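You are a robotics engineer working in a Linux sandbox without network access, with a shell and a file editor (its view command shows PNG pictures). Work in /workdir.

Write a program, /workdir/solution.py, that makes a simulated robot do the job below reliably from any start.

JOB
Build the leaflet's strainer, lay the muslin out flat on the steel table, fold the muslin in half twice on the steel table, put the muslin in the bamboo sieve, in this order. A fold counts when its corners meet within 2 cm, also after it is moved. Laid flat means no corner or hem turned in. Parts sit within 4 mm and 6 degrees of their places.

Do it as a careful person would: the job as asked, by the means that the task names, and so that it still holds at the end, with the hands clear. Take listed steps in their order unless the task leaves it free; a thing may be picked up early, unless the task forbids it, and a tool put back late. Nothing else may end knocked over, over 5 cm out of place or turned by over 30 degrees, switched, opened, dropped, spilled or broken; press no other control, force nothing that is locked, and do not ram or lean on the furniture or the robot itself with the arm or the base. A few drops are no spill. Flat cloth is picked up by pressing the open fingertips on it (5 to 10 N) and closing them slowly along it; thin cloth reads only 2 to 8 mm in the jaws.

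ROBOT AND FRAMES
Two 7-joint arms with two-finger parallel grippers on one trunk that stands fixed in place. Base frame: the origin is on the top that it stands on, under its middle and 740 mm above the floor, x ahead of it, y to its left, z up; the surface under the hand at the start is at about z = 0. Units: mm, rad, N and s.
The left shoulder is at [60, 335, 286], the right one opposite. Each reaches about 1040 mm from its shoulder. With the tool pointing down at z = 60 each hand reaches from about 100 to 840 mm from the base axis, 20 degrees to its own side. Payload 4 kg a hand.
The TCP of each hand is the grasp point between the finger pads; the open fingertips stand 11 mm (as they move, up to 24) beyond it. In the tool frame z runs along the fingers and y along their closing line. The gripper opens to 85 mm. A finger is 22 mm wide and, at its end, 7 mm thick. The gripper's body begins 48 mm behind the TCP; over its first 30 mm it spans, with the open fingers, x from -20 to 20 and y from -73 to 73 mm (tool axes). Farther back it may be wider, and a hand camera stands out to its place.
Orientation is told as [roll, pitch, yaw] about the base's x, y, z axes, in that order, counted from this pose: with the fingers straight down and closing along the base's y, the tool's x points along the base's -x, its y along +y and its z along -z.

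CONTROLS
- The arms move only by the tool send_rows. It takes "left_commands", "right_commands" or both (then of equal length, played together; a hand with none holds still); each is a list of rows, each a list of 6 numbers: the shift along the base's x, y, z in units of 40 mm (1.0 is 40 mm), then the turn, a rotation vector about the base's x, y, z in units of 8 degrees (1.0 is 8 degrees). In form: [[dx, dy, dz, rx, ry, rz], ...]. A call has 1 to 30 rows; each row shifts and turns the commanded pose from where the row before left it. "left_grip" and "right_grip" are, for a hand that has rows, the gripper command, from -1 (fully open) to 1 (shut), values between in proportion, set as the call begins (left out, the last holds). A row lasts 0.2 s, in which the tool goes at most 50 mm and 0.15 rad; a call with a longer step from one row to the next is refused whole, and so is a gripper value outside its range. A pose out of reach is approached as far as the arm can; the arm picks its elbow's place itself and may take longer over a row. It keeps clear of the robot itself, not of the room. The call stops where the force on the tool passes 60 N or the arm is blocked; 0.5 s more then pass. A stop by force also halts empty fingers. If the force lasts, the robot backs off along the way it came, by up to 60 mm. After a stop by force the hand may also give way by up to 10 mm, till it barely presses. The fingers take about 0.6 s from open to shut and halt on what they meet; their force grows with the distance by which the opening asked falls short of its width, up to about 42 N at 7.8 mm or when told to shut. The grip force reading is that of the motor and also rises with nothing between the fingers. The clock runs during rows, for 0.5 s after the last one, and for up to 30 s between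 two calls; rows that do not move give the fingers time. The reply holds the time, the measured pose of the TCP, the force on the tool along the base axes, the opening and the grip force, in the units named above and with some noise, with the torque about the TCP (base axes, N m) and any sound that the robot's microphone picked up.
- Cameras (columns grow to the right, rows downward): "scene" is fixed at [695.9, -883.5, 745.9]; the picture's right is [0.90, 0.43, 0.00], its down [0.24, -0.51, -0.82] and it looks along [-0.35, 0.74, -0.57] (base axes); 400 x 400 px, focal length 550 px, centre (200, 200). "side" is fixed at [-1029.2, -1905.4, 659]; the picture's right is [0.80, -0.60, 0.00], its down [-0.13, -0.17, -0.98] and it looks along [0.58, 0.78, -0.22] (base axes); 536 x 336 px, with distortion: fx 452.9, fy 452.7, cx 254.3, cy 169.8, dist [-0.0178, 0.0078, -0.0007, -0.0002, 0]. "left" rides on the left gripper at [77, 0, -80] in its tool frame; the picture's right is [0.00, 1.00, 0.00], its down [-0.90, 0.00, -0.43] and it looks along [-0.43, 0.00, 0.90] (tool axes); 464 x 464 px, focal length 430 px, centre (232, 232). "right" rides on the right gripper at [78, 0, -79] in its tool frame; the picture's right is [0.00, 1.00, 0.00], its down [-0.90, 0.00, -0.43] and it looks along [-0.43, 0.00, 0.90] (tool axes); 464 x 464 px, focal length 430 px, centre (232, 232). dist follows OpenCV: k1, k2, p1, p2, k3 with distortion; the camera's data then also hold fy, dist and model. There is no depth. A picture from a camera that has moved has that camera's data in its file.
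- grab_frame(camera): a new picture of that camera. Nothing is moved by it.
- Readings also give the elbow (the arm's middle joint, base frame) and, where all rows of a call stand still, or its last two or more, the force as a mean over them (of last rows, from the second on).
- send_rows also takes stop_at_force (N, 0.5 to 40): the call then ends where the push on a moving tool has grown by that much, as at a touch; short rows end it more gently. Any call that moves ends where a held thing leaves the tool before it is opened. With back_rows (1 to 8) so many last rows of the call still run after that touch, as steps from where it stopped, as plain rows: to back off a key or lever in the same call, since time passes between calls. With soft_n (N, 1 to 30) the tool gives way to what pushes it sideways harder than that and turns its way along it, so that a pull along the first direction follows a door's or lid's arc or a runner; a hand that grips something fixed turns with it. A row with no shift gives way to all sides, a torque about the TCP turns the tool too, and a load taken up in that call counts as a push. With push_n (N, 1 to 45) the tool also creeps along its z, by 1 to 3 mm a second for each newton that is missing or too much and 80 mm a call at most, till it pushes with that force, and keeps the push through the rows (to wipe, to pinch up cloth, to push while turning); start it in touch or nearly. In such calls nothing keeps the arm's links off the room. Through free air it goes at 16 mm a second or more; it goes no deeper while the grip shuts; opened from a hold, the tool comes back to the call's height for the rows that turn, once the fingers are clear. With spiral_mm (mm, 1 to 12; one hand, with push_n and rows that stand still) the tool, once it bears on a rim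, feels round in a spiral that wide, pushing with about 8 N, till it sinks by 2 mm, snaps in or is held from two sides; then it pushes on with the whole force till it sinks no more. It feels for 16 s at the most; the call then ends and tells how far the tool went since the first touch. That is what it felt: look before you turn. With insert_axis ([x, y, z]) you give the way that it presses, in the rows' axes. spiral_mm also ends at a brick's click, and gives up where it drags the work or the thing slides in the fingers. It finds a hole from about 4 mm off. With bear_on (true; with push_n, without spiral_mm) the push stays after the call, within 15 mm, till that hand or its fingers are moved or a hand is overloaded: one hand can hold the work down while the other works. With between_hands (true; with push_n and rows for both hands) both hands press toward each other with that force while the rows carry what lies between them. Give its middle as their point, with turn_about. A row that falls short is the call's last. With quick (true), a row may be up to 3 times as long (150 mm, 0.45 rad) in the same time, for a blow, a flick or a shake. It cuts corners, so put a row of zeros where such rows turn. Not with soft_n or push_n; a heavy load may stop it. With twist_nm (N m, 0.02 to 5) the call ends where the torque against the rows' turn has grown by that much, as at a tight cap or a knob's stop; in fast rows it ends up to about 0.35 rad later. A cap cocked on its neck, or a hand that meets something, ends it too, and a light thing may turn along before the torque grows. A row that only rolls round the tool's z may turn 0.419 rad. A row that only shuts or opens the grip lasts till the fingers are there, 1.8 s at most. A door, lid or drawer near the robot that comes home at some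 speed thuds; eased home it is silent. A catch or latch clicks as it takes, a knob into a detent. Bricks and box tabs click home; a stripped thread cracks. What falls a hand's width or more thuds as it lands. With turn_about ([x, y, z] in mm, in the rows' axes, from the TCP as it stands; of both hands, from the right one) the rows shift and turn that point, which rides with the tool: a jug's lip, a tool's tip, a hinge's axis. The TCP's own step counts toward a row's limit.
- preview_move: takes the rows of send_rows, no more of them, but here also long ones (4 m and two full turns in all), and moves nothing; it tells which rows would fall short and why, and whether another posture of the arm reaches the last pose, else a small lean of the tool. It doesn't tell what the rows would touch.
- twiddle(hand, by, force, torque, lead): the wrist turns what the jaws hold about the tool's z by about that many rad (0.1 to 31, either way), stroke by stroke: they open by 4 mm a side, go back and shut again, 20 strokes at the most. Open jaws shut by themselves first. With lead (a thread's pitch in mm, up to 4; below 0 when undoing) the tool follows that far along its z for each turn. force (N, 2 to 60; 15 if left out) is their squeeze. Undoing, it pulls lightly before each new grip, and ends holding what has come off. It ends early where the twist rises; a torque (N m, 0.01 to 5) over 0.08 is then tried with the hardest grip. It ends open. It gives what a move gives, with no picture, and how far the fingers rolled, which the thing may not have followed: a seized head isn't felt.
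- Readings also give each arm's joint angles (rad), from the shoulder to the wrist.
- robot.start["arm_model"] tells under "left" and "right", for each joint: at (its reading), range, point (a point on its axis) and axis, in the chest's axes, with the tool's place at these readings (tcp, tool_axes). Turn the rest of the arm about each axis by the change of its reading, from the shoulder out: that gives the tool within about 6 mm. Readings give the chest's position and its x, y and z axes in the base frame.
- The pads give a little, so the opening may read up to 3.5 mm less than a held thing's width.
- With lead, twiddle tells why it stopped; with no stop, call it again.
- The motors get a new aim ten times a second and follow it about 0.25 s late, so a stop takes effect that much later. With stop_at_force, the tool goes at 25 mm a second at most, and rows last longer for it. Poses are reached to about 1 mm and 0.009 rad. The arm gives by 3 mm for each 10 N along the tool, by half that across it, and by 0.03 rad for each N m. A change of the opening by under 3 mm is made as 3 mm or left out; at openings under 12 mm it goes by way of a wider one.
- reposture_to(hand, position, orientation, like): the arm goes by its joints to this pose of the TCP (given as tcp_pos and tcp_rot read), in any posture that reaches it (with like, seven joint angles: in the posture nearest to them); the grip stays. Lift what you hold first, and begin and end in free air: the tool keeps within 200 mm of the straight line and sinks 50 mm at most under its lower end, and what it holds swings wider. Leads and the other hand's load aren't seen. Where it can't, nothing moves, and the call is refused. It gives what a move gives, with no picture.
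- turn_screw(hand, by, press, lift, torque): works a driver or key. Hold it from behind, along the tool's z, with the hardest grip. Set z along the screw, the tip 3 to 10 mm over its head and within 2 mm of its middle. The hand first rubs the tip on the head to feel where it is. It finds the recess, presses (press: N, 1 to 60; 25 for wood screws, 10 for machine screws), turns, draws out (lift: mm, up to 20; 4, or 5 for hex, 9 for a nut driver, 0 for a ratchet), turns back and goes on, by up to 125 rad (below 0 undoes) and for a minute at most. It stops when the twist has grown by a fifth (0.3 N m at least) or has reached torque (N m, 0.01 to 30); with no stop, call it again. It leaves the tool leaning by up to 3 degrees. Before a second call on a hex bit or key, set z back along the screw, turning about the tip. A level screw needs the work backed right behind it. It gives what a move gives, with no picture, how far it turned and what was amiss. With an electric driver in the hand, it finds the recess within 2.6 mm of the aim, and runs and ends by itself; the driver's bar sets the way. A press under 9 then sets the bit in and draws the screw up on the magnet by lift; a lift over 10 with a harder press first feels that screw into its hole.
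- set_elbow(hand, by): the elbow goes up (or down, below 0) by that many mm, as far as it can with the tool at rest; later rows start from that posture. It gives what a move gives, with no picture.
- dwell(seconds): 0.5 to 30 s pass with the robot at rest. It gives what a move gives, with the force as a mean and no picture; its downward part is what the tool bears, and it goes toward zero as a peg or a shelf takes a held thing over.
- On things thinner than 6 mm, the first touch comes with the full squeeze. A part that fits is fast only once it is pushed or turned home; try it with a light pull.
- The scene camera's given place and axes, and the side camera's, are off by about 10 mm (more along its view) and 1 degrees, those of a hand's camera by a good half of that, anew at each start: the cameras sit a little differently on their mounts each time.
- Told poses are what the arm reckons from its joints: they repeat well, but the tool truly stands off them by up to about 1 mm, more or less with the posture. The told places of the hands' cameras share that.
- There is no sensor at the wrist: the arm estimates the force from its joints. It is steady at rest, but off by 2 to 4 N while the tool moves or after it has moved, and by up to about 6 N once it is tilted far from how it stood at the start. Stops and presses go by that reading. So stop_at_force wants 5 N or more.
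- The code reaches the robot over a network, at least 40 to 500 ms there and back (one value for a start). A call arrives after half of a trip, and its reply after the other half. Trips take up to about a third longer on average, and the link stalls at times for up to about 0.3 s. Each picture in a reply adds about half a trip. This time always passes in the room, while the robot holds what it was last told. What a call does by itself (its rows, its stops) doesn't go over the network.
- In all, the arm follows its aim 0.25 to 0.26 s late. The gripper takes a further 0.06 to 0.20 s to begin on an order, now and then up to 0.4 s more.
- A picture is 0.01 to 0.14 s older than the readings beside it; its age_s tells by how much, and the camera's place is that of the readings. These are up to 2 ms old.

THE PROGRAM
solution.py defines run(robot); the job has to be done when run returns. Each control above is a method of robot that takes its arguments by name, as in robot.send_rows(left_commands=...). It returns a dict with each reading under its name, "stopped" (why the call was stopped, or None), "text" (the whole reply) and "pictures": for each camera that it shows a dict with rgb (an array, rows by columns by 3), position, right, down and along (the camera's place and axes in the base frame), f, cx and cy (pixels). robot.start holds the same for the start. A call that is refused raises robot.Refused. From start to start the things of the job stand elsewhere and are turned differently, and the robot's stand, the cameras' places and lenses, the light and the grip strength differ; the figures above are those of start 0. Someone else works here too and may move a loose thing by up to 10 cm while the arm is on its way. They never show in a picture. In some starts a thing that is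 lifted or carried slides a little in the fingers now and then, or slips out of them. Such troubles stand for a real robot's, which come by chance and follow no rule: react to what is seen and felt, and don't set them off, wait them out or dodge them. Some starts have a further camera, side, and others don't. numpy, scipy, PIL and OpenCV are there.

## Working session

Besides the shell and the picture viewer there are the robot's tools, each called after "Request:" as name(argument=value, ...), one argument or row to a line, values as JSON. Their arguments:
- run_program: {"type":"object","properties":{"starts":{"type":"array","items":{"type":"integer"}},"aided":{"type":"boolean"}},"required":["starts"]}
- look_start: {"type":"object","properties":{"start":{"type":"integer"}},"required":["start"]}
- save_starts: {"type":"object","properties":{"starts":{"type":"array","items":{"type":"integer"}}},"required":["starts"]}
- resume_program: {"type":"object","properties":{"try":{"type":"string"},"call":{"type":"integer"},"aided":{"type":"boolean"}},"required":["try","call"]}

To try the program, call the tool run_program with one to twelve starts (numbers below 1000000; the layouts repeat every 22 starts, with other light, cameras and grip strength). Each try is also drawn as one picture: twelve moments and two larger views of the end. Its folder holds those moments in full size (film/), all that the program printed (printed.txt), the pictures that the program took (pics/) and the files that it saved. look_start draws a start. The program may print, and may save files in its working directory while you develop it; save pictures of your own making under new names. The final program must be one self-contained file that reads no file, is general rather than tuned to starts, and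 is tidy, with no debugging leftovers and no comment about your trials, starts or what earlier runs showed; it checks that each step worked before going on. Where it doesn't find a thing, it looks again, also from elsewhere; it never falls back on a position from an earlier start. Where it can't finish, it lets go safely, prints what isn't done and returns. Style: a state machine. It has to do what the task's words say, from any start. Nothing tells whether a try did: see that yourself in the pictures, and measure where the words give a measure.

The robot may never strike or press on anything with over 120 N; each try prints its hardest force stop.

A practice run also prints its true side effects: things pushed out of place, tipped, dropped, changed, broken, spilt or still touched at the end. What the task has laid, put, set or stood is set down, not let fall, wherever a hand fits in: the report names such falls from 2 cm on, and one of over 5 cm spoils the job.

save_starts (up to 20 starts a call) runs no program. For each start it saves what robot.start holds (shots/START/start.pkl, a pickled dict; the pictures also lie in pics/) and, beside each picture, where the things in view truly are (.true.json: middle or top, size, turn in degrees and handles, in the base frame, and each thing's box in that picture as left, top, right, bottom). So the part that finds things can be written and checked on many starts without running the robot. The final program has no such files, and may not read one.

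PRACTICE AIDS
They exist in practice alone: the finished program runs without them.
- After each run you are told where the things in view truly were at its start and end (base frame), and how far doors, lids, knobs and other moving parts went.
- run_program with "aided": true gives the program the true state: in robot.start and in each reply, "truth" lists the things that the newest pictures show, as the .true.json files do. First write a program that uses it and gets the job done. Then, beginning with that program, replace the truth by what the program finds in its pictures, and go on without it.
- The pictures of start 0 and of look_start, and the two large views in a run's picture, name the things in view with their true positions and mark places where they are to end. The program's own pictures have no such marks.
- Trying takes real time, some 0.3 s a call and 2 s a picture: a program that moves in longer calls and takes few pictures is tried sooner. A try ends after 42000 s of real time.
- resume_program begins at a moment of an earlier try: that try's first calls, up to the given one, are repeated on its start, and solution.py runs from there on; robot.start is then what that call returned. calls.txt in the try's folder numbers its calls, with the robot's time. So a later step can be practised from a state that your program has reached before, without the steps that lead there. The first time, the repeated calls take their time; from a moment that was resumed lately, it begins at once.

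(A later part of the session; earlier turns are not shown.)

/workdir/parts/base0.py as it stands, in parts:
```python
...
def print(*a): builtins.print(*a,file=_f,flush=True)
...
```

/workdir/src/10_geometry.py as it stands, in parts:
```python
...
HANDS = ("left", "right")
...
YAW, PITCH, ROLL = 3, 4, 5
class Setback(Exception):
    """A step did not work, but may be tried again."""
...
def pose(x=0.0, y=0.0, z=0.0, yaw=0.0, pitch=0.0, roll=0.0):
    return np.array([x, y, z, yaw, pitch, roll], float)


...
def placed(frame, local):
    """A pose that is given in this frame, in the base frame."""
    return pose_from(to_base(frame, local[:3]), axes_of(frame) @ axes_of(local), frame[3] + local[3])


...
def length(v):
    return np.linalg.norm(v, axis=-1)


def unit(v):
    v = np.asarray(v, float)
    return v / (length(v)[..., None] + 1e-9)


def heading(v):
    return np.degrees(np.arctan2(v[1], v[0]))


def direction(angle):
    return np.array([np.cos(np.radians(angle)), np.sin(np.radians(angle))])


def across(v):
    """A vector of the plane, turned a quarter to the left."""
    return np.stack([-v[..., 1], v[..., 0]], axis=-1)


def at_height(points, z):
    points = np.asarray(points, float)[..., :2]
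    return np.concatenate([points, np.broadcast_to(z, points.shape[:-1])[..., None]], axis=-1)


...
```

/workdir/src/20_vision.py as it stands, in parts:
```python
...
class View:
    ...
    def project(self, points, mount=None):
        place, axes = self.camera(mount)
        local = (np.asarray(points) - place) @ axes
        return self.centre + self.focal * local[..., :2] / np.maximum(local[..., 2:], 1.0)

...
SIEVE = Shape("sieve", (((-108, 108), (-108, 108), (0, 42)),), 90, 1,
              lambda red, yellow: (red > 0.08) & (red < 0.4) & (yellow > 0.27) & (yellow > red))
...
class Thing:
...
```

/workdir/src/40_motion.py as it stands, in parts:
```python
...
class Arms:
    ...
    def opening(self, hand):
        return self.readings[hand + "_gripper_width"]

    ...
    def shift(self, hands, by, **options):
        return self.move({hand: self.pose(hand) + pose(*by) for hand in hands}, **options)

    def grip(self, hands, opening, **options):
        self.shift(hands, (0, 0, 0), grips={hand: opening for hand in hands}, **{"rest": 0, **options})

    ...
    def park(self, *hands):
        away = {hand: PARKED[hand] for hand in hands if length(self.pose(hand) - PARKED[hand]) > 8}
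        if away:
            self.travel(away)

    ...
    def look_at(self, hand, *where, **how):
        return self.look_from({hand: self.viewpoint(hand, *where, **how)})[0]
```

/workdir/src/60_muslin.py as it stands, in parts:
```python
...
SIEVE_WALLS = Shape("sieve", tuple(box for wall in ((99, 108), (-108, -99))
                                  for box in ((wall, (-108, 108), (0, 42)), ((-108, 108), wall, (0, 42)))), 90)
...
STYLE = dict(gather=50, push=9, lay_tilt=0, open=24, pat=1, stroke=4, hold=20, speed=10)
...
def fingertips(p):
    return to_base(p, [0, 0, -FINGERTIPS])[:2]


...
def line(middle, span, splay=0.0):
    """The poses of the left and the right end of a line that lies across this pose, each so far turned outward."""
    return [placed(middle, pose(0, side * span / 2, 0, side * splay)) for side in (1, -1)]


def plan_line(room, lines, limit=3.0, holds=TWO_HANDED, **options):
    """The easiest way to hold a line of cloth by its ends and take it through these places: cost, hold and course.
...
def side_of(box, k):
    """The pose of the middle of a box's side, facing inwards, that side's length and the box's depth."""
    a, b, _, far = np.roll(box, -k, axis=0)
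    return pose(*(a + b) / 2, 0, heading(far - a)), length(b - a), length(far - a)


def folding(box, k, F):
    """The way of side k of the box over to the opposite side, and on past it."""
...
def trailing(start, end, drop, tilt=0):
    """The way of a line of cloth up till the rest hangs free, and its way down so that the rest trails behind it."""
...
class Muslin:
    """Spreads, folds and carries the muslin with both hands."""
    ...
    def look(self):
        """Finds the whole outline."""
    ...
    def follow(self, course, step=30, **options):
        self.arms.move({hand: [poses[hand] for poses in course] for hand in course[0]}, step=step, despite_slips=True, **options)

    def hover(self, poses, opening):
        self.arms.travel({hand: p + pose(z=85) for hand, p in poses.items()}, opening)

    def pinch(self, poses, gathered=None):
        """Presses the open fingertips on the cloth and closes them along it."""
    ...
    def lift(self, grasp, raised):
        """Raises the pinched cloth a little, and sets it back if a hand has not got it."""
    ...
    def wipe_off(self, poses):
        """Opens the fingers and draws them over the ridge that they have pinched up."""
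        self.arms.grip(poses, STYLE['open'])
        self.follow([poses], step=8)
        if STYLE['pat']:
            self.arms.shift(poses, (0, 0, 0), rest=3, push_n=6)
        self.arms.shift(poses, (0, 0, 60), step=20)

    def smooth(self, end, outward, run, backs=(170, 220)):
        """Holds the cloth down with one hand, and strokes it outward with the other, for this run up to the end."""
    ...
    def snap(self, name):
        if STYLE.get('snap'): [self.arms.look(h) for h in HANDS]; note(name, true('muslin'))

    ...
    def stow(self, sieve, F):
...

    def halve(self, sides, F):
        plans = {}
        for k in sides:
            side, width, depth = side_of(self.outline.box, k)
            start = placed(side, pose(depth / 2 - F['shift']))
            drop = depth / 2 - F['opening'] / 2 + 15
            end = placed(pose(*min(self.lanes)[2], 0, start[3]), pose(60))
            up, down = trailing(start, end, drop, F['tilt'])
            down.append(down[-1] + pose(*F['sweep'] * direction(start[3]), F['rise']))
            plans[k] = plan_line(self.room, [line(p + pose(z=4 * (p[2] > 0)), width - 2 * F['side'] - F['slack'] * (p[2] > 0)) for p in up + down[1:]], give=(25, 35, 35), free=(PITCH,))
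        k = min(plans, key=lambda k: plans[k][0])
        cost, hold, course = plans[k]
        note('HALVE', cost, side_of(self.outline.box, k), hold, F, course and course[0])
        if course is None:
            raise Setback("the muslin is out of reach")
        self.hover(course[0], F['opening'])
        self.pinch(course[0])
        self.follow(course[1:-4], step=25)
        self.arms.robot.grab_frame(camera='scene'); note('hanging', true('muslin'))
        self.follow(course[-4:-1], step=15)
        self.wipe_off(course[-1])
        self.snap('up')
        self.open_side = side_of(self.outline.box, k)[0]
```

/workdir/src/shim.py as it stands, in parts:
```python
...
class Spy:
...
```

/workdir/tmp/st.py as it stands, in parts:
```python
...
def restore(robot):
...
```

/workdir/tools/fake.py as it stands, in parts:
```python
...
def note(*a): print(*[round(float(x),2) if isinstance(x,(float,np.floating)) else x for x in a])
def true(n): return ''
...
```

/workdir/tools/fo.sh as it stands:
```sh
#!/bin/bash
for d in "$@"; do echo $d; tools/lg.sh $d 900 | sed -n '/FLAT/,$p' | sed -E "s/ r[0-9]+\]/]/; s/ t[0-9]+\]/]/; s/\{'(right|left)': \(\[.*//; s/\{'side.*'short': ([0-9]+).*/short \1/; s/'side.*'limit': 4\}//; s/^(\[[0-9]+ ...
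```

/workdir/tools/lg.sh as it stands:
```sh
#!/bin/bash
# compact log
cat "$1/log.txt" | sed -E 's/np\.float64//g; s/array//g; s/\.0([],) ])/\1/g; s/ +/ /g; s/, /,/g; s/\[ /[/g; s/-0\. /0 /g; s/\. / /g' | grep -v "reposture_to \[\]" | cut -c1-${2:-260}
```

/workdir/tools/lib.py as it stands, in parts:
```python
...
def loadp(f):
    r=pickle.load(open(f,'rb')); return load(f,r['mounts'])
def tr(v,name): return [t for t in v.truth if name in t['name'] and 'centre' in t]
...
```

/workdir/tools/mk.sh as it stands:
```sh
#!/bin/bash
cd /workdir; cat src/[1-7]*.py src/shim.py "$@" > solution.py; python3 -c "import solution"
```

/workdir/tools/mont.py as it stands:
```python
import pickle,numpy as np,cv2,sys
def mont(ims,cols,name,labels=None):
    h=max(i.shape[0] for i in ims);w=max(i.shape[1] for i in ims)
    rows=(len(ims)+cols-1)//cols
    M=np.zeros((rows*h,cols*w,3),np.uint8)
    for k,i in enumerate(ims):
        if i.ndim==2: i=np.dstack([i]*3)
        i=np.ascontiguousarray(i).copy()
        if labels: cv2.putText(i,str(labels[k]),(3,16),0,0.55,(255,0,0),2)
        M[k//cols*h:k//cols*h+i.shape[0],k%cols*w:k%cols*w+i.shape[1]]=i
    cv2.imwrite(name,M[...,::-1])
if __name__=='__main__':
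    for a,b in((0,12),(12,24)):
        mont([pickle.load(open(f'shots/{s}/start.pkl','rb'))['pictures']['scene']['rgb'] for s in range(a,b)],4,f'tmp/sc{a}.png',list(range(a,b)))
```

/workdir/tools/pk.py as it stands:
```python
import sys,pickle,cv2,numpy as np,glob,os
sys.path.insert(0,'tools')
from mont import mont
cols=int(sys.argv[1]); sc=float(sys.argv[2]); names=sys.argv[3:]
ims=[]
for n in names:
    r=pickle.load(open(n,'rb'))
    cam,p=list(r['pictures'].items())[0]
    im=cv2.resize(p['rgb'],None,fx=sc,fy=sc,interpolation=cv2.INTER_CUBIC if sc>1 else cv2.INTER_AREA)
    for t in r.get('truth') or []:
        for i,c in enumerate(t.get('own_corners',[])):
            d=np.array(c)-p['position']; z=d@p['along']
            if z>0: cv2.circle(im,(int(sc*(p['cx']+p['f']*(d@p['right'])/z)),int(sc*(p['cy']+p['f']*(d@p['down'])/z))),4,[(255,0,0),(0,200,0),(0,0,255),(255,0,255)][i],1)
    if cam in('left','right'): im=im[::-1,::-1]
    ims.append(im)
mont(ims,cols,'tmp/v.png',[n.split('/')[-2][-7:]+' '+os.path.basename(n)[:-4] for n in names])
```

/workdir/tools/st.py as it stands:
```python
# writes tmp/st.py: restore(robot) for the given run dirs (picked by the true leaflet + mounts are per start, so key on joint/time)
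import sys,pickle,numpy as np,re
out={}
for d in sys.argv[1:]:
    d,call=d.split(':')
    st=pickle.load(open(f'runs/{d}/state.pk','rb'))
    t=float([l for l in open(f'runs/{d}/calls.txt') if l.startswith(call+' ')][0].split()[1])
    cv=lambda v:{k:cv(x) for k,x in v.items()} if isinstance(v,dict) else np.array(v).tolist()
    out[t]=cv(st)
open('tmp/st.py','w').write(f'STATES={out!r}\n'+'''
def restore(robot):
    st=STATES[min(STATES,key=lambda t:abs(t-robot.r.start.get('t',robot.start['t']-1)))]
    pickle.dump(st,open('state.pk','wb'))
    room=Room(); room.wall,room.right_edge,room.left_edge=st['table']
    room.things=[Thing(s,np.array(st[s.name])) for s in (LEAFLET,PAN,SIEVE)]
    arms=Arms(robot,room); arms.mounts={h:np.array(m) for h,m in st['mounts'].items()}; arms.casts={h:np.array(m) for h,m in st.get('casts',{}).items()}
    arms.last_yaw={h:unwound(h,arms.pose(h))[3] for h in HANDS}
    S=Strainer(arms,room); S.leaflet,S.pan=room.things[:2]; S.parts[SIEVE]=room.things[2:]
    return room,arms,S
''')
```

```bash
cd /workdir; python3 - <<'E'
s=open('src/60_muslin.py').read()
i=s.index("    def halve(self, sides, F):")
s=s[:i]+'''    def halve(self, sides, F):
        plans, corners = {}, self.outline.corners
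        middles = (corners + np.roll(corners, -1, axis=0)) / 2
        for k in sides:
            left, right = middles[k - 1], middles[(k + 1) % 4]
            width, depth = length(left - right), length(middles[k] - middles[k - 2])
            start = pose(*(left + right) / 2, 0, heading(left - right) - 90)
            drop = depth / 2 - F['opening'] / 2 + 15
            end = placed(pose(*min(self.lanes)[2], 0, start[3]), pose(60))
            up, down = trailing(start, end, drop, F['tilt'])
            down.append(down[-1] + pose(*F['sweep'] * direction(start[3]), F['rise']))
            plans[k] = plan_line(self.room, [line(p + pose(z=F['z'] * (p[2] > 0)), width - 2 * F['side'] - F['slack'] * (p[2] > 0)) for p in up + down[1:]], give=(25, 35, 35), free=(PITCH,))
        k = min(plans, key=lambda k: plans[k][0])
        cost, hold, course = plans[k]
        note('HALVE', cost, hold, F)
        if course is None:
            raise Setback("the muslin is out of reach")
        self.hover(course[0], F['opening'])
        self.snap('over')
        self.pinch(course[0])
        self.lift(course[0], course[1])
        self.follow(course[2:-4], step=25)
        self.arms.robot.grab_frame(camera='scene'); note('hanging', true('muslin'))
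        self.follow(course[-4:-1], step=15)
        self.snap('down')
        self.wipe_off(course[-1])
        self.snap('up')
        self.way = unit(middles[k] - middles[k - 2])
        self.loose = middles[k]
'''
open('src/60_muslin.py','w').write(s)
E
cat > tmp/r.py <<'E'
def run(robot):
  try:
    room,arms,S=restore(Spy(robot))
    sieve=S.parts[SIEVE][0]; room.things=[S.leaflet,S.pan,Thing(SIEVE_WALLS,sieve.pose)]
    M=Muslin(arms,room); STYLE['snap']=1; STYLE['pat']=0; STYLE['open']=30
    M.look(); note('FLAT')
    M.halve(range(4),dict(side=14,opening=36,tilt=0,sweep=0,rise=0,slack=3,z=2)); M.look()
    M.halve((1,3),dict(side=12,opening=44,tilt=0,sweep=0,rise=0,slack=1,z=4)); M.look()
    M.stow(sieve,dict(by='crease',side=20,inset=10,opening=40,roll=4,z=8,tilt=0,slack=3,open=26,limit=4))
    arms.park('left'); arms.look_at('right',at_height(sieve.pose,90),370,[270],[0]); note('END',true('muslin'))
  except Exception as e: note(traceback.format_exc()); print('EXC',e)
E
python3 tools/st.py 034_start22:215 034_start24:295 034_start25:202 034_start32:279 034_start34:172 032_start32:179 016_start14:167; tools/mk.sh tmp/st.py tmp/r.py
```

```text
(no output)
```

Request:
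resume_program(
  try="016_start14",
  call=167,
  aided=true,
)

```text
start 14: the program ran to its end; ended at 437 s after 43 calls; force stops 0; side effects: none; picture: runs/035_start14/film.png
truly, at the start (base frame, mm): sieve batten middle [436.0, 286.0, 13.0], turned -112.0 degrees; sieve batten middle [594.0, 298.0, 13.0], turned 58.0 degrees; bamboo sieve middle [229.0, 214.0, 21.0], turned -89.0 degrees; muslin middle [296.0, -33.0, 15.0], its own corners [[411.0, -34.0, 1.0], [353.0, 38.0, 2.0], [229.0, -60.0, 5.0], [232.0, -128.0, 1.0]], 23% lying open; steel table top [320.0, -4.0, 0.0], turned 90.0 degrees; bamboo sieve top [229.0, 214.0, 4.0], turned 91.0 degrees; strainer leaflet middle [590.0, -178.0, 133.0], turned -91.0 degrees; blue syrup pan middle [340.0, -320.0, 38.0], turned 0.0 degrees; light switch rocker middle [735.0, 200.0, 453.0], turned to 7.0 degrees (shut -7.0, open 7.0)
truly, at the end (base frame, mm): sieve batten middle [340.0, -375.0, 79.0], turned -180.0 degrees; sieve batten middle [341.0, -265.0, 79.0], turned 0.0 degrees; bamboo sieve middle [339.0, -319.0, 104.0], turned -90.0 degrees; muslin middle [295.0, 136.0, 8.0], its own corners [[303.0, 11.0, 7.0], [313.0, 39.0, 1.0], [278.0, 88.0, 1.0], [225.0, 45.0, 1.0]], 30% lying open; steel table top [320.0, -4.0, 0.0], turned 90.0 degrees; bamboo sieve top [339.0, -319.0, 87.0], turned -180.0 degrees; light switch rocker middle [735.0, 200.0, 453.0], turned to 7.0 degrees (shut -7.0, open 7.0); strainer leaflet middle [590.0, -178.0, 133.0], turned -91.0 degrees
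truly, parts that move: light switch rocker turns from -7 (shut) to 7 (open) degrees: 7 at the start, 7 to 7 on the way, 7 at the end
EXC the folded muslin is out of reach
```

Request:
resume_program(
  try="034_start34",
  call=172,
  aided=true,
)

```text
start 34: the program ran to its end; ended at 522 s after 69 calls; force stops 0; side effects: none; picture: runs/036_start34/film.png
truly, at the start (base frame, mm): sieve batten middle [495.0, 222.0, 13.0], turned -89.0 degrees; sieve batten middle [628.0, 295.0, 13.0], turned -80.0 degrees; bamboo sieve middle [269.0, 219.0, 21.0], turned -100.0 degrees; muslin middle [258.0, -27.0, 16.0], its own corners [[380.0, 12.0, 2.0], [315.0, 80.0, 2.0], [193.0, -60.0, 1.0], [263.0, -137.0, 1.0]], 27% lying open; steel table top [320.0, -4.0, 0.0], turned 90.0 degrees; bamboo sieve top [269.0, 219.0, 4.0], turned 80.0 degrees; strainer leaflet middle [602.0, -176.0, 133.0], turned -91.0 degrees; light switch rocker middle [734.0, 200.0, 453.0], turned to 7.0 degrees (shut -7.0, open 7.0); blue syrup pan middle [340.0, -320.0, 38.0], turned 0.0 degrees
truly, at the end (base frame, mm): sieve batten middle [340.0, -374.0, 79.0], turned 0.0 degrees; sieve batten middle [340.0, -264.0, 79.0], turned 0.0 degrees; bamboo sieve middle [340.0, -318.0, 104.0], turned -89.0 degrees; muslin middle [344.0, -311.0, 97.0], its own corners [[247.0, -353.0, 90.0], [352.0, -381.0, 88.0], [261.0, -383.0, 91.0], [255.0, -370.0, 88.0]], 25% lying open; steel table top [320.0, -4.0, 0.0], turned 90.0 degrees; bamboo sieve top [340.0, -318.0, 87.0], turned -179.0 degrees; blue syrup pan middle [340.0, -319.0, 38.0], turned 0.0 degrees; strainer leaflet middle [602.0, -176.0, 133.0], turned -91.0 degrees; light switch rocker middle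 [734.0, 200.0, 453.0], turned to 7.0 degrees (shut -7.0, open 7.0)
truly, parts that move: light switch rocker turns from -7 (shut) to 7 (open) degrees: 7 at the start, 7 to 7 on the way, 7 at the end
```

```bash
cd /workdir; tools/fo.sh runs/035* runs/036*
```

```text
runs/035_start14
[3] HALVE 0 ((right,left),(90,270)) {side: 14,opening: 36,tilt: 0,sweep: 0,rise: 0,slack: 3,z: 2}
[6] over [([[305,-122,10],[512,104,17],[297,324,1],[88,97,2]],17,0.97,[307,308,308,309,424,446])]
[9] pinched [1.9,1.9]
[12] hanging [([[295,-83,40],[527,123,45],[522,130,40],[286,-59,63]],196,0.11,[10,34,303,303,310,311])]
[15] down [([[261,-43,6],[462,175,20],[470,183,2],[242,-29,1]],21,0.47,[21,24,297,301,308,311])]
[20] up [([[262,-44,7],[462,175,20],[470,183,2],[244,-29,1]],22,0.49,[21,24,297,299,308,310])]
[23] LOOK 2 0.47 [309.9 159.2 313.1 143.5] [1.4 12.3 2 7.3] [310.6 125.5] [
[23] HALVE 0.78 ((left,right),(90,90)) {side: 12,opening: 44,tilt: 0,sweep: 0,rise: 0,slack: 1,z: 4}
[26] over [([[262,-44,7],[462,175,20],[470,183,2],[244,-29,1]],22,0.49,[21,24,297,299,308,310])]
[29] pinched [2.4,7.6]
[32] hanging [([[253,-35,37],[271,-8,57],[239,36,21],[210,30,2]],196,0.08,[35,38,65,74,85,90])]
[35] down [([[304,12,5],[313,39,1],[277,88,1],[225,46,1]],26,0.29,[29,61,67,81,86,88])]
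[40] up [([[303,11,7],[313,39,1],[278,88,1],[225,45,1]],27,0.3,[30,60,68,81,85,88])]
[43] LOOK 2 0.29 [159.9 163.5 184.9 179.9] [4.1 9.1 3 25.2] [293.9 126.7] [
[43] STOW {by: crease, facing 1 [inf,inf,inf,inf] None None
[43] Traceback (most recent call last): File "solution.py",line 1576,in run M.stow(sieve,dict(by=crease,side=20,inset=10,opening=40,roll=4,z=8,tilt=0,slack=3,open=26,limit=4)) ~~~~~~^^^^^^^^^^^^^^^^^^
runs/036_start34
[10] HALVE 0 ((right,left),(90,270)) {side: 14,opening: 36,tilt: 0,sweep: 0,rise: 0,slack: 3,z: 2}
[13] over [([[373,335,3],[570,100,8],[344,-106,6],[140,125,1]],11,0.97,[306,307,308,314,431,442])]
[16] pinched [2,2]
[19] hanging [([[498,75,42],[521,36,46],[289,-167,51],[282,-145,39]],194,0.14,[26,45,300,308,308,320])]
[22] down [([[425,152,3],[467,101,8],[237,-107,6],[251,-103,1]],19,0.47,[15,66,297,309,310,320])]
[27] up [([[426,151,3],[467,99,8],[244,-110,6],[257,-105,1]],18,0.48,[15,66,293,306,307,318])]
[30] LOOK 2 0.47 [319.5 144.3 311.6 152.5] [3.9 17.1 4.1 6.2] [308.7 51 ] [
[30] HALVE 0.52 ((left,right),(90,90)) {side: 12,opening: 44,tilt: 0,sweep: 0,rise: 0,slack: 1,z: 4}
[33] over [([[426,151,3],[467,99,8],[244,-110,6],[257,-105,1]],18,0.48,[15,66,293,306,307,318])]
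[36] pinched [7.6,5]
[39] hanging [([[227,-96,35],[280,-73,74],[207,-126,60],[226,-126,64]],208,0.08,[19,42,44,70,76,91])]
[42] down [([[301,-40,5],[363,21,1],[300,-51,9],[308,-48,5]],35,0.23,[9,11,12,87,88,96])]
[47] up [([[299,-41,3],[363,20,1],[297,-52,8],[305,-49,4]],30,0.25,[9,10,12,88,90,98])]
[50] LOOK 2 0.24 [163.7 146.9 148.1 161.1] [13 11.5 2.9 2.4] [311.3 56.7] [
[50] STOW {by: crease, facing 1 [(3.35),(1.38),(0.27),inf] ((right,left),(270,90)) 
[53] near hems {right: (1.90),left: (-13.09)}
[56] pinched [2.3,2.6]
[58] hanging [([[228,-341,166],[265,-396,215],[210,-371,178],[220,-361,174]],342,0.08,[15,23,37,70,71,82])]
[61] down [([[247,-353,90],[352,-381,88],[262,-383,91],[256,-370,88]],130,0.22,[15,19,34,90,97,109])]
[65] up [([[247,-353,90],[352,-381,88],[261,-383,91],[255,-370,88]],120,0.25,[15,19,33,91,98,109])]
```

```bash
cd /workdir; python3 tools/pk.py 4 0.85 runs/035_start14/p012.pkl runs/035_start14/p022.pkl runs/035_start14/p032.pkl runs/035_start14/p042.pkl runs/036_start34/p019.pkl runs/036_start34/p029.pkl runs/036_start34/p039.pkl runs/036_start34/p049.pkl
```

```text
(no output)
```

View /workdir/tmp/v.png

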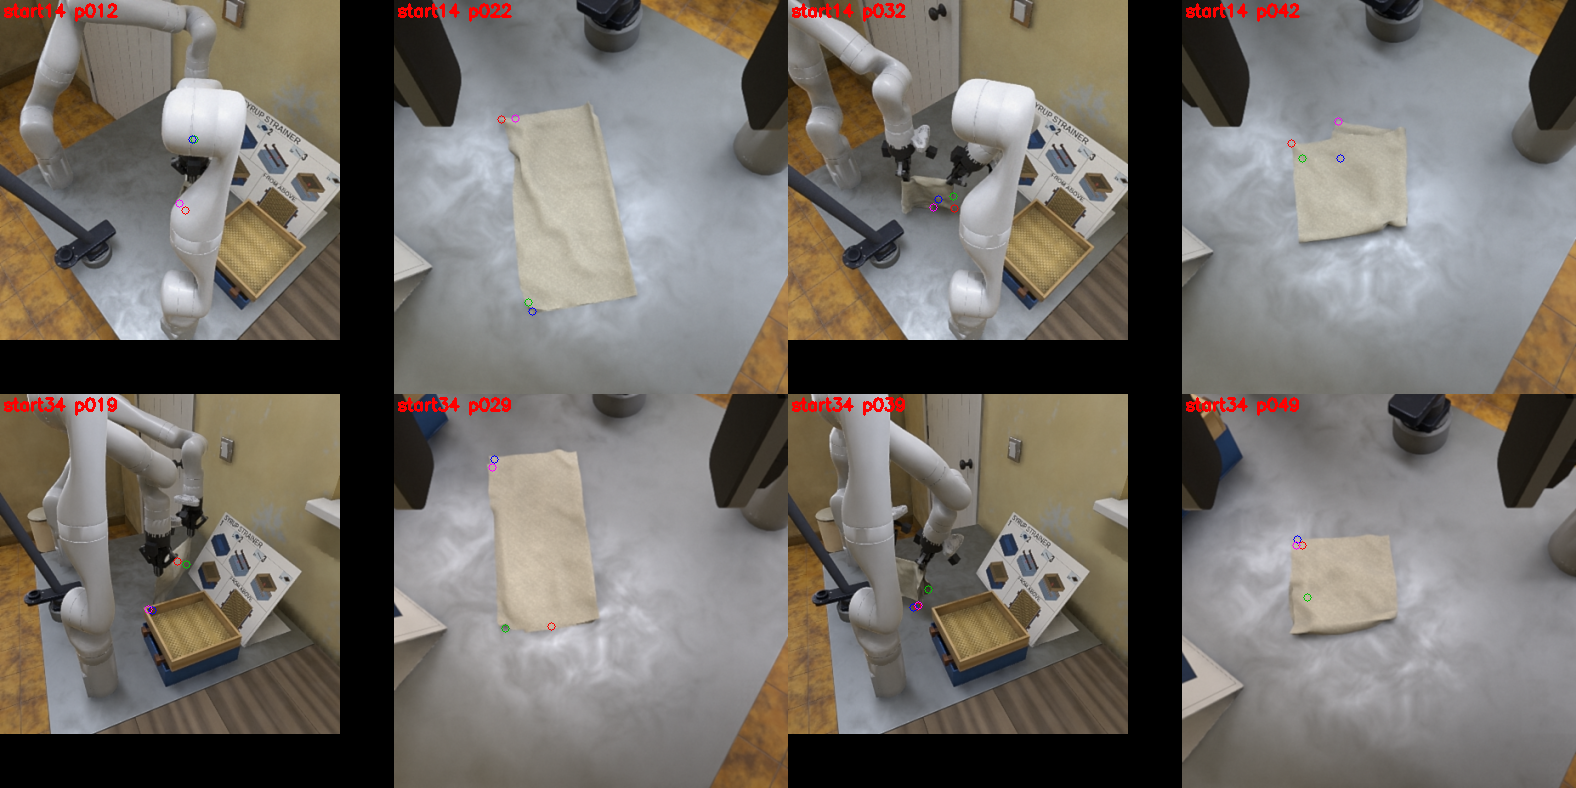

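```bash
cd /workdir; for d in runs/0{17,18,19,20,21,22,23,24,25,26,28,29,30,31}_start14; do [ -f $d/log.txt ] || continue; echo $d; tools/lg.sh $d 900 | grep -E "FOLD|pinched|\] up |hems" | sed -E "s/ t[0-9]+ r[0-9]+\]/]/; s/\{'(right|left)': \(\[.*//; s/'//g" | cut -c1-210; done
```

```text
runs/017_start14
[4] FOLD 1.13 3 ((left,right),(90,270)) [185.4 -13.2] {side: 16,inset: 12,short: 20,z: 10,tilt: 25,sweep: 35,open: 24,slack: 2} 
[9] pinched [2.4,1.6]
runs/018_start14
[4] FOLD 1.35 3 ((left,right),(270,90)) [185.4 -13.2] {side: 16,inset: 12,short: 20,z: 10,tilt: 25,sweep: 35,open: 24,slack: 2} 
[10] pinched [2.4,1.6]
[20] up [([[521,101,9],[509,92,1],[517,85,8],[536,106,1]],24,0.28)]
runs/019_start14
[4] FOLD 1.26 3 ((left,right),(90,90)) [185.8 -13.6] {side: 16,bite: 19,opening: 24,short: 19,z: 10,tilt: 25,sweep: 30,rise: 0,arc: 0.37,open: 20,slack: 2} 
[7] near hems {left: (-9.09),right: (-11.79)} [([[298,-117,4],[513,107,4],[517,108,16],[305,-113,12]],16,0.5,[11,13,303,306,310,314])]
[10] pinched [1.6,1.6]
[15] far hems {left: None,right: (6.60)} [([[332,50,18],[504,102,5],[512,89,13],[481,65,47]],57,0.27,[17,52,61,153,180,184])]
[25] up [([[362,66,11],[514,112,3],[524,98,10],[512,99,18]],31,0.26,[14,19,20,154,159,165])]
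[31] near hems {right: (-7.59),left: (-1.89)}
[34] pinched [1.9,1.9]
[46] up [([[306,-280,98],[302,-248,88],[419,-397,96],[419,-395,101]],121,0.25,[5,34,161,163,188,190])]
runs/020_start14
runs/021_start14
[4] FOLD 1.52 1 ((left,right),(270,90)) [524.2 103.3] {side: 16,bite: 46,opening: 36,short: 48,z: 8,tilt: 25,sweep: 65,rise: -3,arc: 0.37,open: 30,slack: 2} 
runs/022_start14
[4] FOLD 1.08 3 ((right,left),(270,90)) [185.8 -13.5] {side: 16,bite: 46,opening: 36,short: 48,z: 8,tilt: 25,sweep: 65,rise: -3,arc: 0.37,open: 30,slack: 2} 
[8] near hems {right: (-0.79),left: (-4.99)}
[11] pinched [1.9,2.4]
[16] far hems {right: (2.60),left: None} [([[446,30,28],[497,100,4],[502,100,16],[457,45,47]],64,0.26,[13,27,78,80,90,90])]
[24] up [([[500,88,13],[547,144,3],[555,138,13],[526,101,10]],27,0.26,[14,29,47,48,74,74])]
[31] near hems {right: (1.30),left: (1.00)}
[34] pinched [2.4,3.5]
[46] up [([[262,-281,87],[313,-269,88],[343,-252,88],[379,-396,98]],148,0.24,[34,52,86,143,149,164])]
runs/023_start14
[4] FOLD 1.09 1 ((left,right),(270,90)) [524.6 103.2] {side: 27,bite: 28,opening: 40,roll: 3,short: 30,z: 10,tilt: 25,sweep: 40,rise: 0,arc: 0.37,open: 26,slack: 2} 
[8] near hems {left: (-0.79),right: (1.00)}
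[11] pinched [1.9,1.9]
[16] far hems {left: (-0.99),right: (0.80)} [([[307,-102,4],[351,73,21],[346,-54,53],[318,-100,9]],64,0.25,[12,70,79,131,177,181])]
[24] up [([[304,-103,3],[328,60,15],[300,-100,16],[315,-104,4]],24,0.25,[11,14,20,162,165,165])]
[30] near hems {right: (0.70),left: (0.70)}
[33] pinched [7.3,2.4]
[44] up [([[283,-398,88],[307,-400,94],[281,-390,97],[290,-407,89]],112,0.24,[11,12,19,21,25,28])]
runs/024_start14
[8] pinched [3.5,3.2]
[17] up [([[252,-7,8],[267,47,2],[272,-19,1],[257,-13,13]],25,0.27,[9,20,24,56,62,66])]
[23] near hems {right: (7.00),left: (1.60)}
[26] pinched [2.7,2.7]
[37] up [([[296,-398,91],[309,-340,88],[317,-413,88],[293,-402,93]],112,0.27,[5,26,27,60,64,73])]
runs/025_start14
runs/026_start14
runs/028_start14
runs/029_start14
runs/030_start14
[9] pinched [1.9,1.6]
runs/031_start14
[9] pinched [1.9,1.6]
[26] pinched [1.9,1.6]
[43] pinched [2.4,1.6]
```

```bash
cd /workdir; cat > tmp/q.py <<'E'
def tc():
    return np.array([t['own_corners'] for t in Spy.truth if t['name']=='muslin'][0])
def quarter(M,k,F):
    arms=M.arms
    arms.look('left'); C=tc()[:,:2]; order=np.argsort(heading((C-C.mean(0)).T)) if not hasattr(M,'order') else M.order
    if not hasattr(M,'order'): M.order=order; M.C0=C[order]
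    box=M.C0.copy(); box[[k,(k+1)%4]]=C[order][[k,(k+1)%4]]
    cost,hold,course=plan_line(M.room,folding(box,k,F),give=(25,35,35),free=(PITCH,),limit=5)
    way=direction(side_of(box,k)[0][3]); mid=box[[k,(k+1)%4]].mean(0)
    idx={h:length(C-fingertips(p)).argmin() for h,p in course[0].items()}
    out={h:across(way)*np.sign((C[idx[h]]-mid)@across(way)) for h in HANDS}
    for h in HANDS:
        want=C[idx[h]]+way*(F['bite']-F['opening']/2)-out[h]*F['side']; d=want-fingertips(course[0][h])
        for c in course: c[h]=c[h]+pose(*d)
    log={h:[] for h in HANDS}
    def rel(name,ref=None):
        for h in HANDS: arms.look(h)
        for h in HANDS:
            q=tc()[idx[h]]; d=q[:2]-fingertips((ref or {}).get(h,arms.pose(h)))
            log[h].append(f"{name}#{Spy.n}({d@way:.0f},{d@out[h]:.0f},{q[2]:.0f})")
    M.hover(course[0],F['opening']); rel('b',course[0]); M.pinch(course[0]); rel('p'); w={h:arms.opening(h) for h in HANDS}
    M.follow(course[1:-1],step=18); rel('d'); ref=course[-2]
    arms.grip(HANDS,F['open']); arms.shift(HANDS,(0,0,50),step=20); rel('o',ref)
    if F.get('stroke'):
        for h in HANDS:
            try: M.smooth(fingertips(ref[h])+45*way,way,65,(110,))
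            except Setback as e: note('SETBACK',e)
        rel('s',ref)
    note('Q',{k:F[k] for k in ('side','bite','opening','roll','tilt','z','open')})
    for h in HANDS: note('Q ',idx[h],w[h],*log[h])
def run(robot):
  try:
    room,arms,S=restore(Spy(robot))
    sieve=S.parts[SIEVE][0]; room.things=[S.leaflet,S.pan,Thing(SIEVE_WALLS,sieve.pose)]
    M=Muslin(arms,room)
    B=dict(side=14,bite=28,opening=34,roll=2,short=165,z=7,tilt=25,sweep=35,rise=0,arc=0.45,slack=3,open=50)
    for k,F in EXP: quarter(M,k,{**B,**F})
  except Exception as e: note(traceback.format_exc()); print('EXC',e)
E
echo "EXP=[(1,dict()),(3,dict(bite=17,opening=24))]" > tmp/e.py; tools/mk.sh tmp/st.py tmp/q.py tmp/e.py; cat > tools/q.sh <<'E'
#!/bin/bash
cd /workdir; for d in $(ls -d runs/* | tail -${1:-1}); do echo $d; grep -hE "\] Q|Trace|Error|SETB" $d/log.txt | sed -E "s/^\[[^]]*\] //; s/'//g"; done; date
E
chmod +x tools/q.sh
```

```text
(no output)
```

Request:
resume_program(
  try="034_start34",
  call=172,
  aided=true,
)

```text
start 34: the program ran to its end; ended at 436 s after 33 calls; force stops 0; side effects: none; picture: runs/037_start34/film.png
truly, at the start (base frame, mm): sieve batten middle [495.0, 222.0, 13.0], turned -89.0 degrees; sieve batten middle [628.0, 295.0, 13.0], turned -80.0 degrees; bamboo sieve middle [269.0, 219.0, 21.0], turned -100.0 degrees; muslin middle [258.0, -27.0, 16.0], its own corners [[380.0, 12.0, 2.0], [315.0, 80.0, 2.0], [193.0, -60.0, 1.0], [263.0, -137.0, 1.0]], 27% lying open; steel table top [320.0, -4.0, 0.0], turned 90.0 degrees; bamboo sieve top [269.0, 219.0, 4.0], turned 80.0 degrees; strainer leaflet middle [602.0, -176.0, 133.0], turned -91.0 degrees; light switch rocker middle [734.0, 200.0, 453.0], turned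 to 7.0 degrees (shut -7.0, open 7.0); blue syrup pan middle [340.0, -320.0, 38.0], turned 0.0 degrees
truly, at the end (base frame, mm): sieve batten middle [340.0, -374.0, 79.0], turned 0.0 degrees; sieve batten middle [340.0, -264.0, 79.0], turned 0.0 degrees; bamboo sieve middle [340.0, -318.0, 104.0], turned -89.0 degrees; muslin middle [353.0, 96.0, 4.0], its own corners [[270.0, 239.0, 7.0], [465.0, 20.0, 12.0], [437.0, -2.0, 5.0], [169.0, 94.0, 6.0]], 58% lying open; steel table top [320.0, -4.0, 0.0], turned 90.0 degrees; bamboo sieve top [340.0, -318.0, 87.0], turned -179.0 degrees; strainer leaflet middle [602.0, -176.0, 133.0], turned -91.0 degrees; blue syrup pan middle [340.0, -319.0, 38.0], turned 0.0 degrees
truly, parts that move: light switch rocker turns from -7 (shut) to 7 (open) degrees: 7 at the start, 7 to 7 on the way, 7 at the end
```

```bash
cd /workdir; tools/q.sh
```

```text
runs/037_start34
Q {side: 14, bite: 28, opening: 34, roll: 2, tilt: 25, z: 7, open: 50}
Q  0 2.0 b#4(-11,14,3) p#9(-0,14,1) d#12(1,13,13) o#16(13,16,8)
Q  1 2.3 b#4(-11,14,8) p#9(-1,1,9) d#12(2,0,12) o#16(20,1,14)
Q {side: 14, bite: 17, opening: 24, roll: 2, tilt: 25, z: 7, open: 50}
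Q  3 0.0 b#20(-5,14,1) p#25(-7,9,1) d#29(-141,-33,7) o#33(-136,-26,6)
Q  2 1.3 b#20(-5,14,6) p#25(0,9,9) d#29(3,10,18) o#33(8,0,5)
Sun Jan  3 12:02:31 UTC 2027
```

```bash
cd /workdir; cat > tools/near.py <<'E'
# crops round the true corner nearest the fingertips: near.py COLS dir n n n ...
exec(open('/workdir/tools/lib.py').read())
cols=int(sys.argv[1]); ims=[]; names=[]
for a in sys.argv[2:]:
    if not a.isdigit(): d=glob.glob(f'/workdir/runs/{a}*')[0]; continue
    v=loadp(f'{d}/p{int(a):03d}.pkl'); C=np.array(tr(v,'muslin')[0]['own_corners']); c=C[length(C-v.arms[v.hand+'_tcp_pos']).argmin()]
    p=v.project(c); sc=length(c-v.told_place)/v.focal*3.3; S=300
    A=np.array([[-sc,0,S/2+sc*p[0]],[0,-sc,S/2+sc*p[1]]])
    im=np.clip(cv2.warpAffine(v.balanced,A,(S,S),flags=cv2.INTER_CUBIC),0,255).astype(np.uint8)
    for i,q in enumerate(v.project(C)): cv2.circle(im,tuple(np.clip(A@[*q,1],-1e4,1e4).astype(int).tolist()),4,[(255,0,0),(0,200,0),(0,0,255),(255,0,255)][i],1)
    ims.append(im); names.append(d.split('/')[-1][:3]+':'+a)
mont(ims,cols,'/workdir/tmp/v.png',names)
E
python3 tools/near.py 4 037_ 3 8 11 15 4 9 12 16 19 24 28 32 20 25 29 33
```

```text
(no output)
```

View /workdir/tmp/v.png

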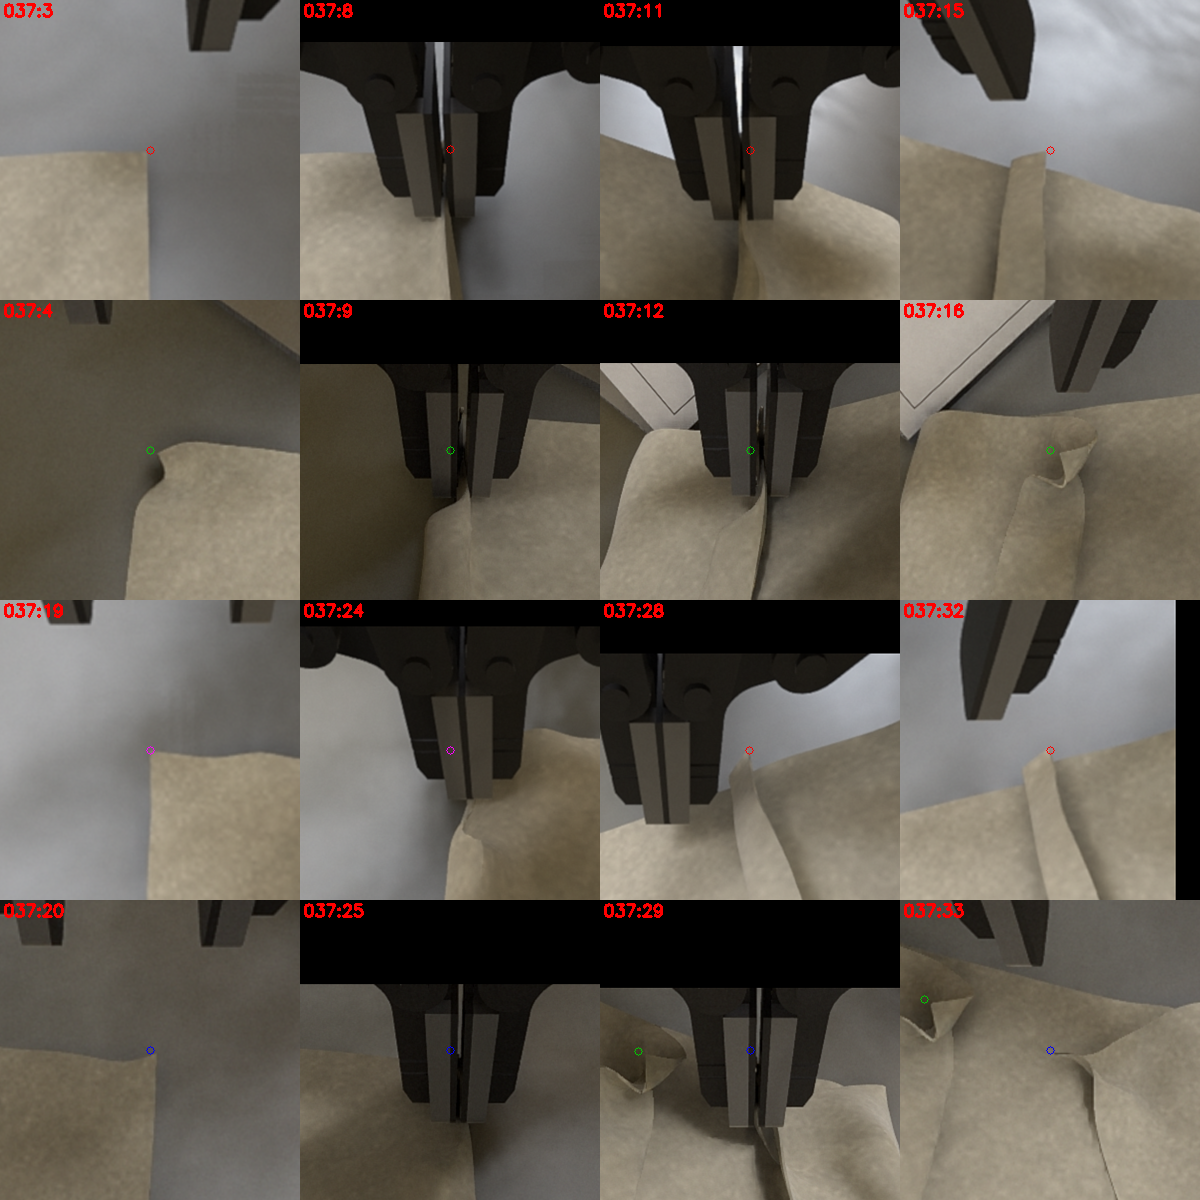

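```bash
cd /workdir; for f in runs/0{10,11,12,13,14,15,16,27,28,29,30,31,32,33}_*; do ls $f/*.py 2>/dev/null; done | head -3; grep -n "def let_go" -A14 tmp/60_old.py tmp/60_old2.py tmp/60_old3.py | cut -d- -f3- | cut -c1-170; grep -h "^STYLE" tmp/60_old*.py
```

```text
runs/010_start0/solution.py
runs/010_start1/solution.py
runs/010_start11/solution.py
tmp/60_old.py:146:    def let_go(self, hands):
        self.arms.grip(hands, PINCH_OPENING)
        self.arms.shift(hands, (0, 0, 70), step=20, rest=0)

    def plan_laying(self, a, b):
        """The easiest way to lift the muslin by two tips and lay it out behind them."""
        facing, first_span = heading(b.place - a.place) - 90, length(b.place - a.place) - 25
        best, plan = min(self.lanes)[0] + 2, None
        for extra, angle, middle in sorted((cost + abs(wrap(angle - facing)) / 300, angle, middle)
                                           for cost, angle, middle in self.lanes):
            turn = wrap(angle - facing)
            for hands, flips in itertools.product((HANDS, HANDS[::-1]), itertools.product((0, 180), repeat=2)):
                if extra + 0.15 > best:
                    break
                sides, pinch, yaws = dict(zip(hands, (-1, 1))), {}, {}

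tmp/60_old2.py:225:    def let_go(self, hands):
        self.arms.grip(hands, PINCH_OPENING)
        self.arms.shift(hands, (0, 0, 70), step=20, rest=0)

    def plan_laying(self, a, b):
        """The easiest way to lift the muslin by two tips and lay it out behind them."""
        facing, first_span = heading(b.place - a.place) - 90, length(b.place - a.place) - 25
        best, plan = min(self.lanes)[0] + 2, None
        for extra, angle, middle in sorted((cost + abs(wrap(angle - facing)) / 300, angle, middle)
                                           for cost, angle, middle in self.lanes):
            turn = wrap(angle - facing)
            for hands, flips in itertools.product((HANDS, HANDS[::-1]), itertools.product((0, 180), repeat=2)):
                if extra + 0.15 > best:
                    break
                sides, pinch, yaws = dict(zip(hands, (-1, 1))), {}, {}

tmp/60_old3.py:211:    def let_go(self, hands):
        self.arms.grip(hands, PINCH_OPENING)
        self.arms.shift(hands, (0, 0, 70), step=20, rest=0)

    def plan_laying(self, a, b, flipped):
        """The easiest way to lift the muslin by two tips and lay it out behind them."""
        tips = [pose(*tip.place - STYLE['inset'] * tip.outward, 0, heading(tip.outward)) for tip in (b, a)[::1 - 2 * flipped]]
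        way = (tips[0] - tips[1])[:2]
        start, splay = pose(*(tips[0] + tips[1])[:3] / 2, heading(way) - 90), 135 if flipped else 45
        for tip, side in zip(tips, (1, -1)):
            tip[3] = start[3] + side * splay + wrap(tip[3] - start[3] - side * splay) + side * STYLE['turn']
        splay += STYLE['turn']
        span = min(length(way), HEM - 62)
        gathered = [tip - pose(*side * unit(way) * (length(way) - span) / 2) for tip, side in zip(tips, (1, -1))]
        holds = [hold for hold in TWO_HANDED if plan_line(self.room, [tips], 1.5, [hold], free=(YAW, PITCH))[2]]
STYLE = dict(turn=90, inset=16, steps=(0,), push=7)
STYLE = dict(turn=90, inset=16, steps=(0,), push=9)
STYLE = dict(inset=16, push=9, lay_tilt=0, lay_step=30, turn=0, unpinch=0, open=24, pat=1, stroke=4, hold=20, speed=10)
```

```bash
cd /workdir; grep -n "unpinch" -B2 -A10 tmp/60_old3.py | sed -n 14,50p | cut -c1-170; for r in 025 026 027 028 029 030 031 033; do f=$(ls -d runs/${r}_* | head -1); echo == $f; sed -n '/^def run(robot)/,$p' $f/solution.py | grep -E "STYLE|spread|smooth" | cut -c1-200; done; for d in runs/030_start14 runs/031_start14 runs/028_start14 runs/029_start14; do grep -E "LOOK|laid|STYLE" $d/log.txt | cut -c1-220; done
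```

```text
--
267-        self.follow(course, step=STYLE['lay_step'])
268-        self.let_go_at = [fingertips(p) for p in course[-1].values()]
269:        if STYLE['unpinch']:
270-            self.arms.shift(HANDS, (0, 0, -3), rest=4, push_n=7)
271-            self.arms.grip(HANDS, PINCH_OPENING, push_n=7)
272-        self.let_go(HANDS)
273-
274-    def wipe_off(self, poses):
275-        """Opens the fingers and draws them over the ridge that they have pinched up."""
276-        self.arms.grip(poses, STYLE['open'])
277-        self.follow([poses], step=8)
278-        if STYLE['pat']:
279-            self.arms.shift(poses, (0, 0, 0), rest=3, push_n=6)
== runs/025_start14
== runs/026_start14
== runs/027_start0
    M=Muslin(arms,room); last=None; flat=False; STYLE['snap']=1
                    if o.dents[k]>11: M.smooth(o.box[k],o.dents[k])
                M.spread(last is not None); last=None
== runs/028_start14
    u=unit(c[1]-c[2]); v=unit(c[0]-c[1]); M.smooth(c[1]+15*v+20*u,u,100,(170,220)); M.look(); c=C()
    u=unit(c[1]-c[0]); v=unit(c[2]-c[1]); M.smooth(c[1]+15*v+20*u,u,100,(170,220)); M.look(); c=C()
    u=unit(c[0]-c[2]); M.smooth(c[0]+25*u,u,90,(140,200)); M.look()
== runs/029_start14
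    STYLE.update(turn=-90,inset=24,unpinch=1)
    for k in range(3): M.look(); M.spread(False)
== runs/030_start14
    STYLE.update(turn=-90,inset=24,unpinch=1)
    for k in range(3): M.look(); M.spread(False)
== runs/031_start14
    STYLE.update(turn=-90,inset=24,unpinch=1)
    for k in range(3): M.look(); M.spread(False)
== runs/033_start22
[3 t374 r4] LOOK 2 0.97 [316.5 315.6] [13.2  1.2  9.9  3.1] [302.  103.7] [([[305, -122, 10], [512, 104, 17], [297, 324, 1], [88, 97, 2]], 17.0, 0.97, [307, 308, 308, 309, 424, 446])]
[15 t411 r111] Traceback (most recent call last):  File "solution.py", line 1480, in run    for k in range(3): M.look(); M.spread(False)                                 ~~~~~~~~^^^^^^^  File "solution.py", line 1317, in 
[3 t374 r5] LOOK 2 0.97 [316.6 315.4] [13.   1.4  9.7  3.2] [301.9 103.7] [([[305, -122, 10], [512, 104, 17], [297, 324, 1], [88, 97, 2]], 17.0, 0.97, [307, 308, 308, 309, 424, 446])]
[21 t413 r140] LOOK 2 0.93 [314.7 306. ] [10.2  3.4  7.5  1.4] [335.6 142.3] [([[345, -77, 9], [547, 148, 15], [337, 362, 11], [124, 143, 3]], 15.0, 0.93, [300, 302, 306, 312, 423, 439])]
[37 t443 r248] LOOK 2 0.91 [313.  306.6] [ 5.6  0.9 12.9  4.9] [302.7 123.8] [([[302, -97, 12], [513, 118, 15], [298, 340, 8], [90, 114, 2]], 15.0, 0.92, [299, 301, 307, 309, 423, 437])]
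[55 t486 r398] LOOK 2 0.93 [317.4 306.1] [14.2  6.5  5.8  3.9] [334.4 143.1] [([[344, -76, 8], [547, 155, 12], [337, 362, 9], [122, 143, 4]], 13.0, 0.93, [295, 307, 308, 312, 425, 438])]
[3 t374 r3] LOOK 2 0.97 [316.6 315.8] [13.2  1.4 10.   3.4] [301.9 103.7] [([[305, -122, 10], [512, 104, 17], [297, 324, 1], [88, 97, 2]], 17.0, 0.97, [307, 308, 308, 309, 424, 446])]
[12 t390 r28] LOOK 2 0.96 [316.1 314.8] [ 0.8  8.4  2.7 13.5] [301.9 103.7] [([[305, -122, 10], [515, 104, 15], [297, 324, 1], [88, 98, 2]], 15.0, 0.97, [308, 309, 309, 310, 427, 446])]
[21 t405 r51] LOOK 2 0.96 [315.6 314.9] [ 1.1  6.9  3.5 16.1] [306.3 105.1] [([[306, -121, 11], [518, 102, 16], [302, 325, 1], [93, 99, 2]], 16.0, 0.96, [306, 308, 308, 311, 425, 446])]
[32 t429 r81] LOOK 2 0.93 [317.1 313.4] [12.7  2.5 21.   2.3] [306.   97.7] [([[307, -128, 10], [514, 89, 16], [302, 316, 1], [98, 88, 1]], 16.0, 0.94, [300, 301, 306, 311, 416, 444])]
[3 t374 r4] LOOK 2 0.97 [316.5 315.6] [13.   1.1  9.8  3. ] [302.  103.7] [([[305, -122, 10], [512, 104, 17], [297, 324, 1], [88, 97, 2]], 17.0, 0.97, [307, 308, 308, 309, 424, 446])]
[3 t374 r4] Traceback (most recent call last):  File "solution.py", line 1480, in run    for k in range(3): M.look(); M.spread(False)                                 ~~~~~~~~^^^^^^^  File "solution.py", line 1304, in spr
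```

```bash
cd /workdir; python3 tools/looks.py 4 1.15 runs/034_start22:4:6 runs/034_start24:2:3 runs/034_start25:2:4 runs/034_start29:1:3 runs/034_start31:1:3 runs/034_start32:2:3 runs/034_start33:2:4
```

```text
(no output)
```

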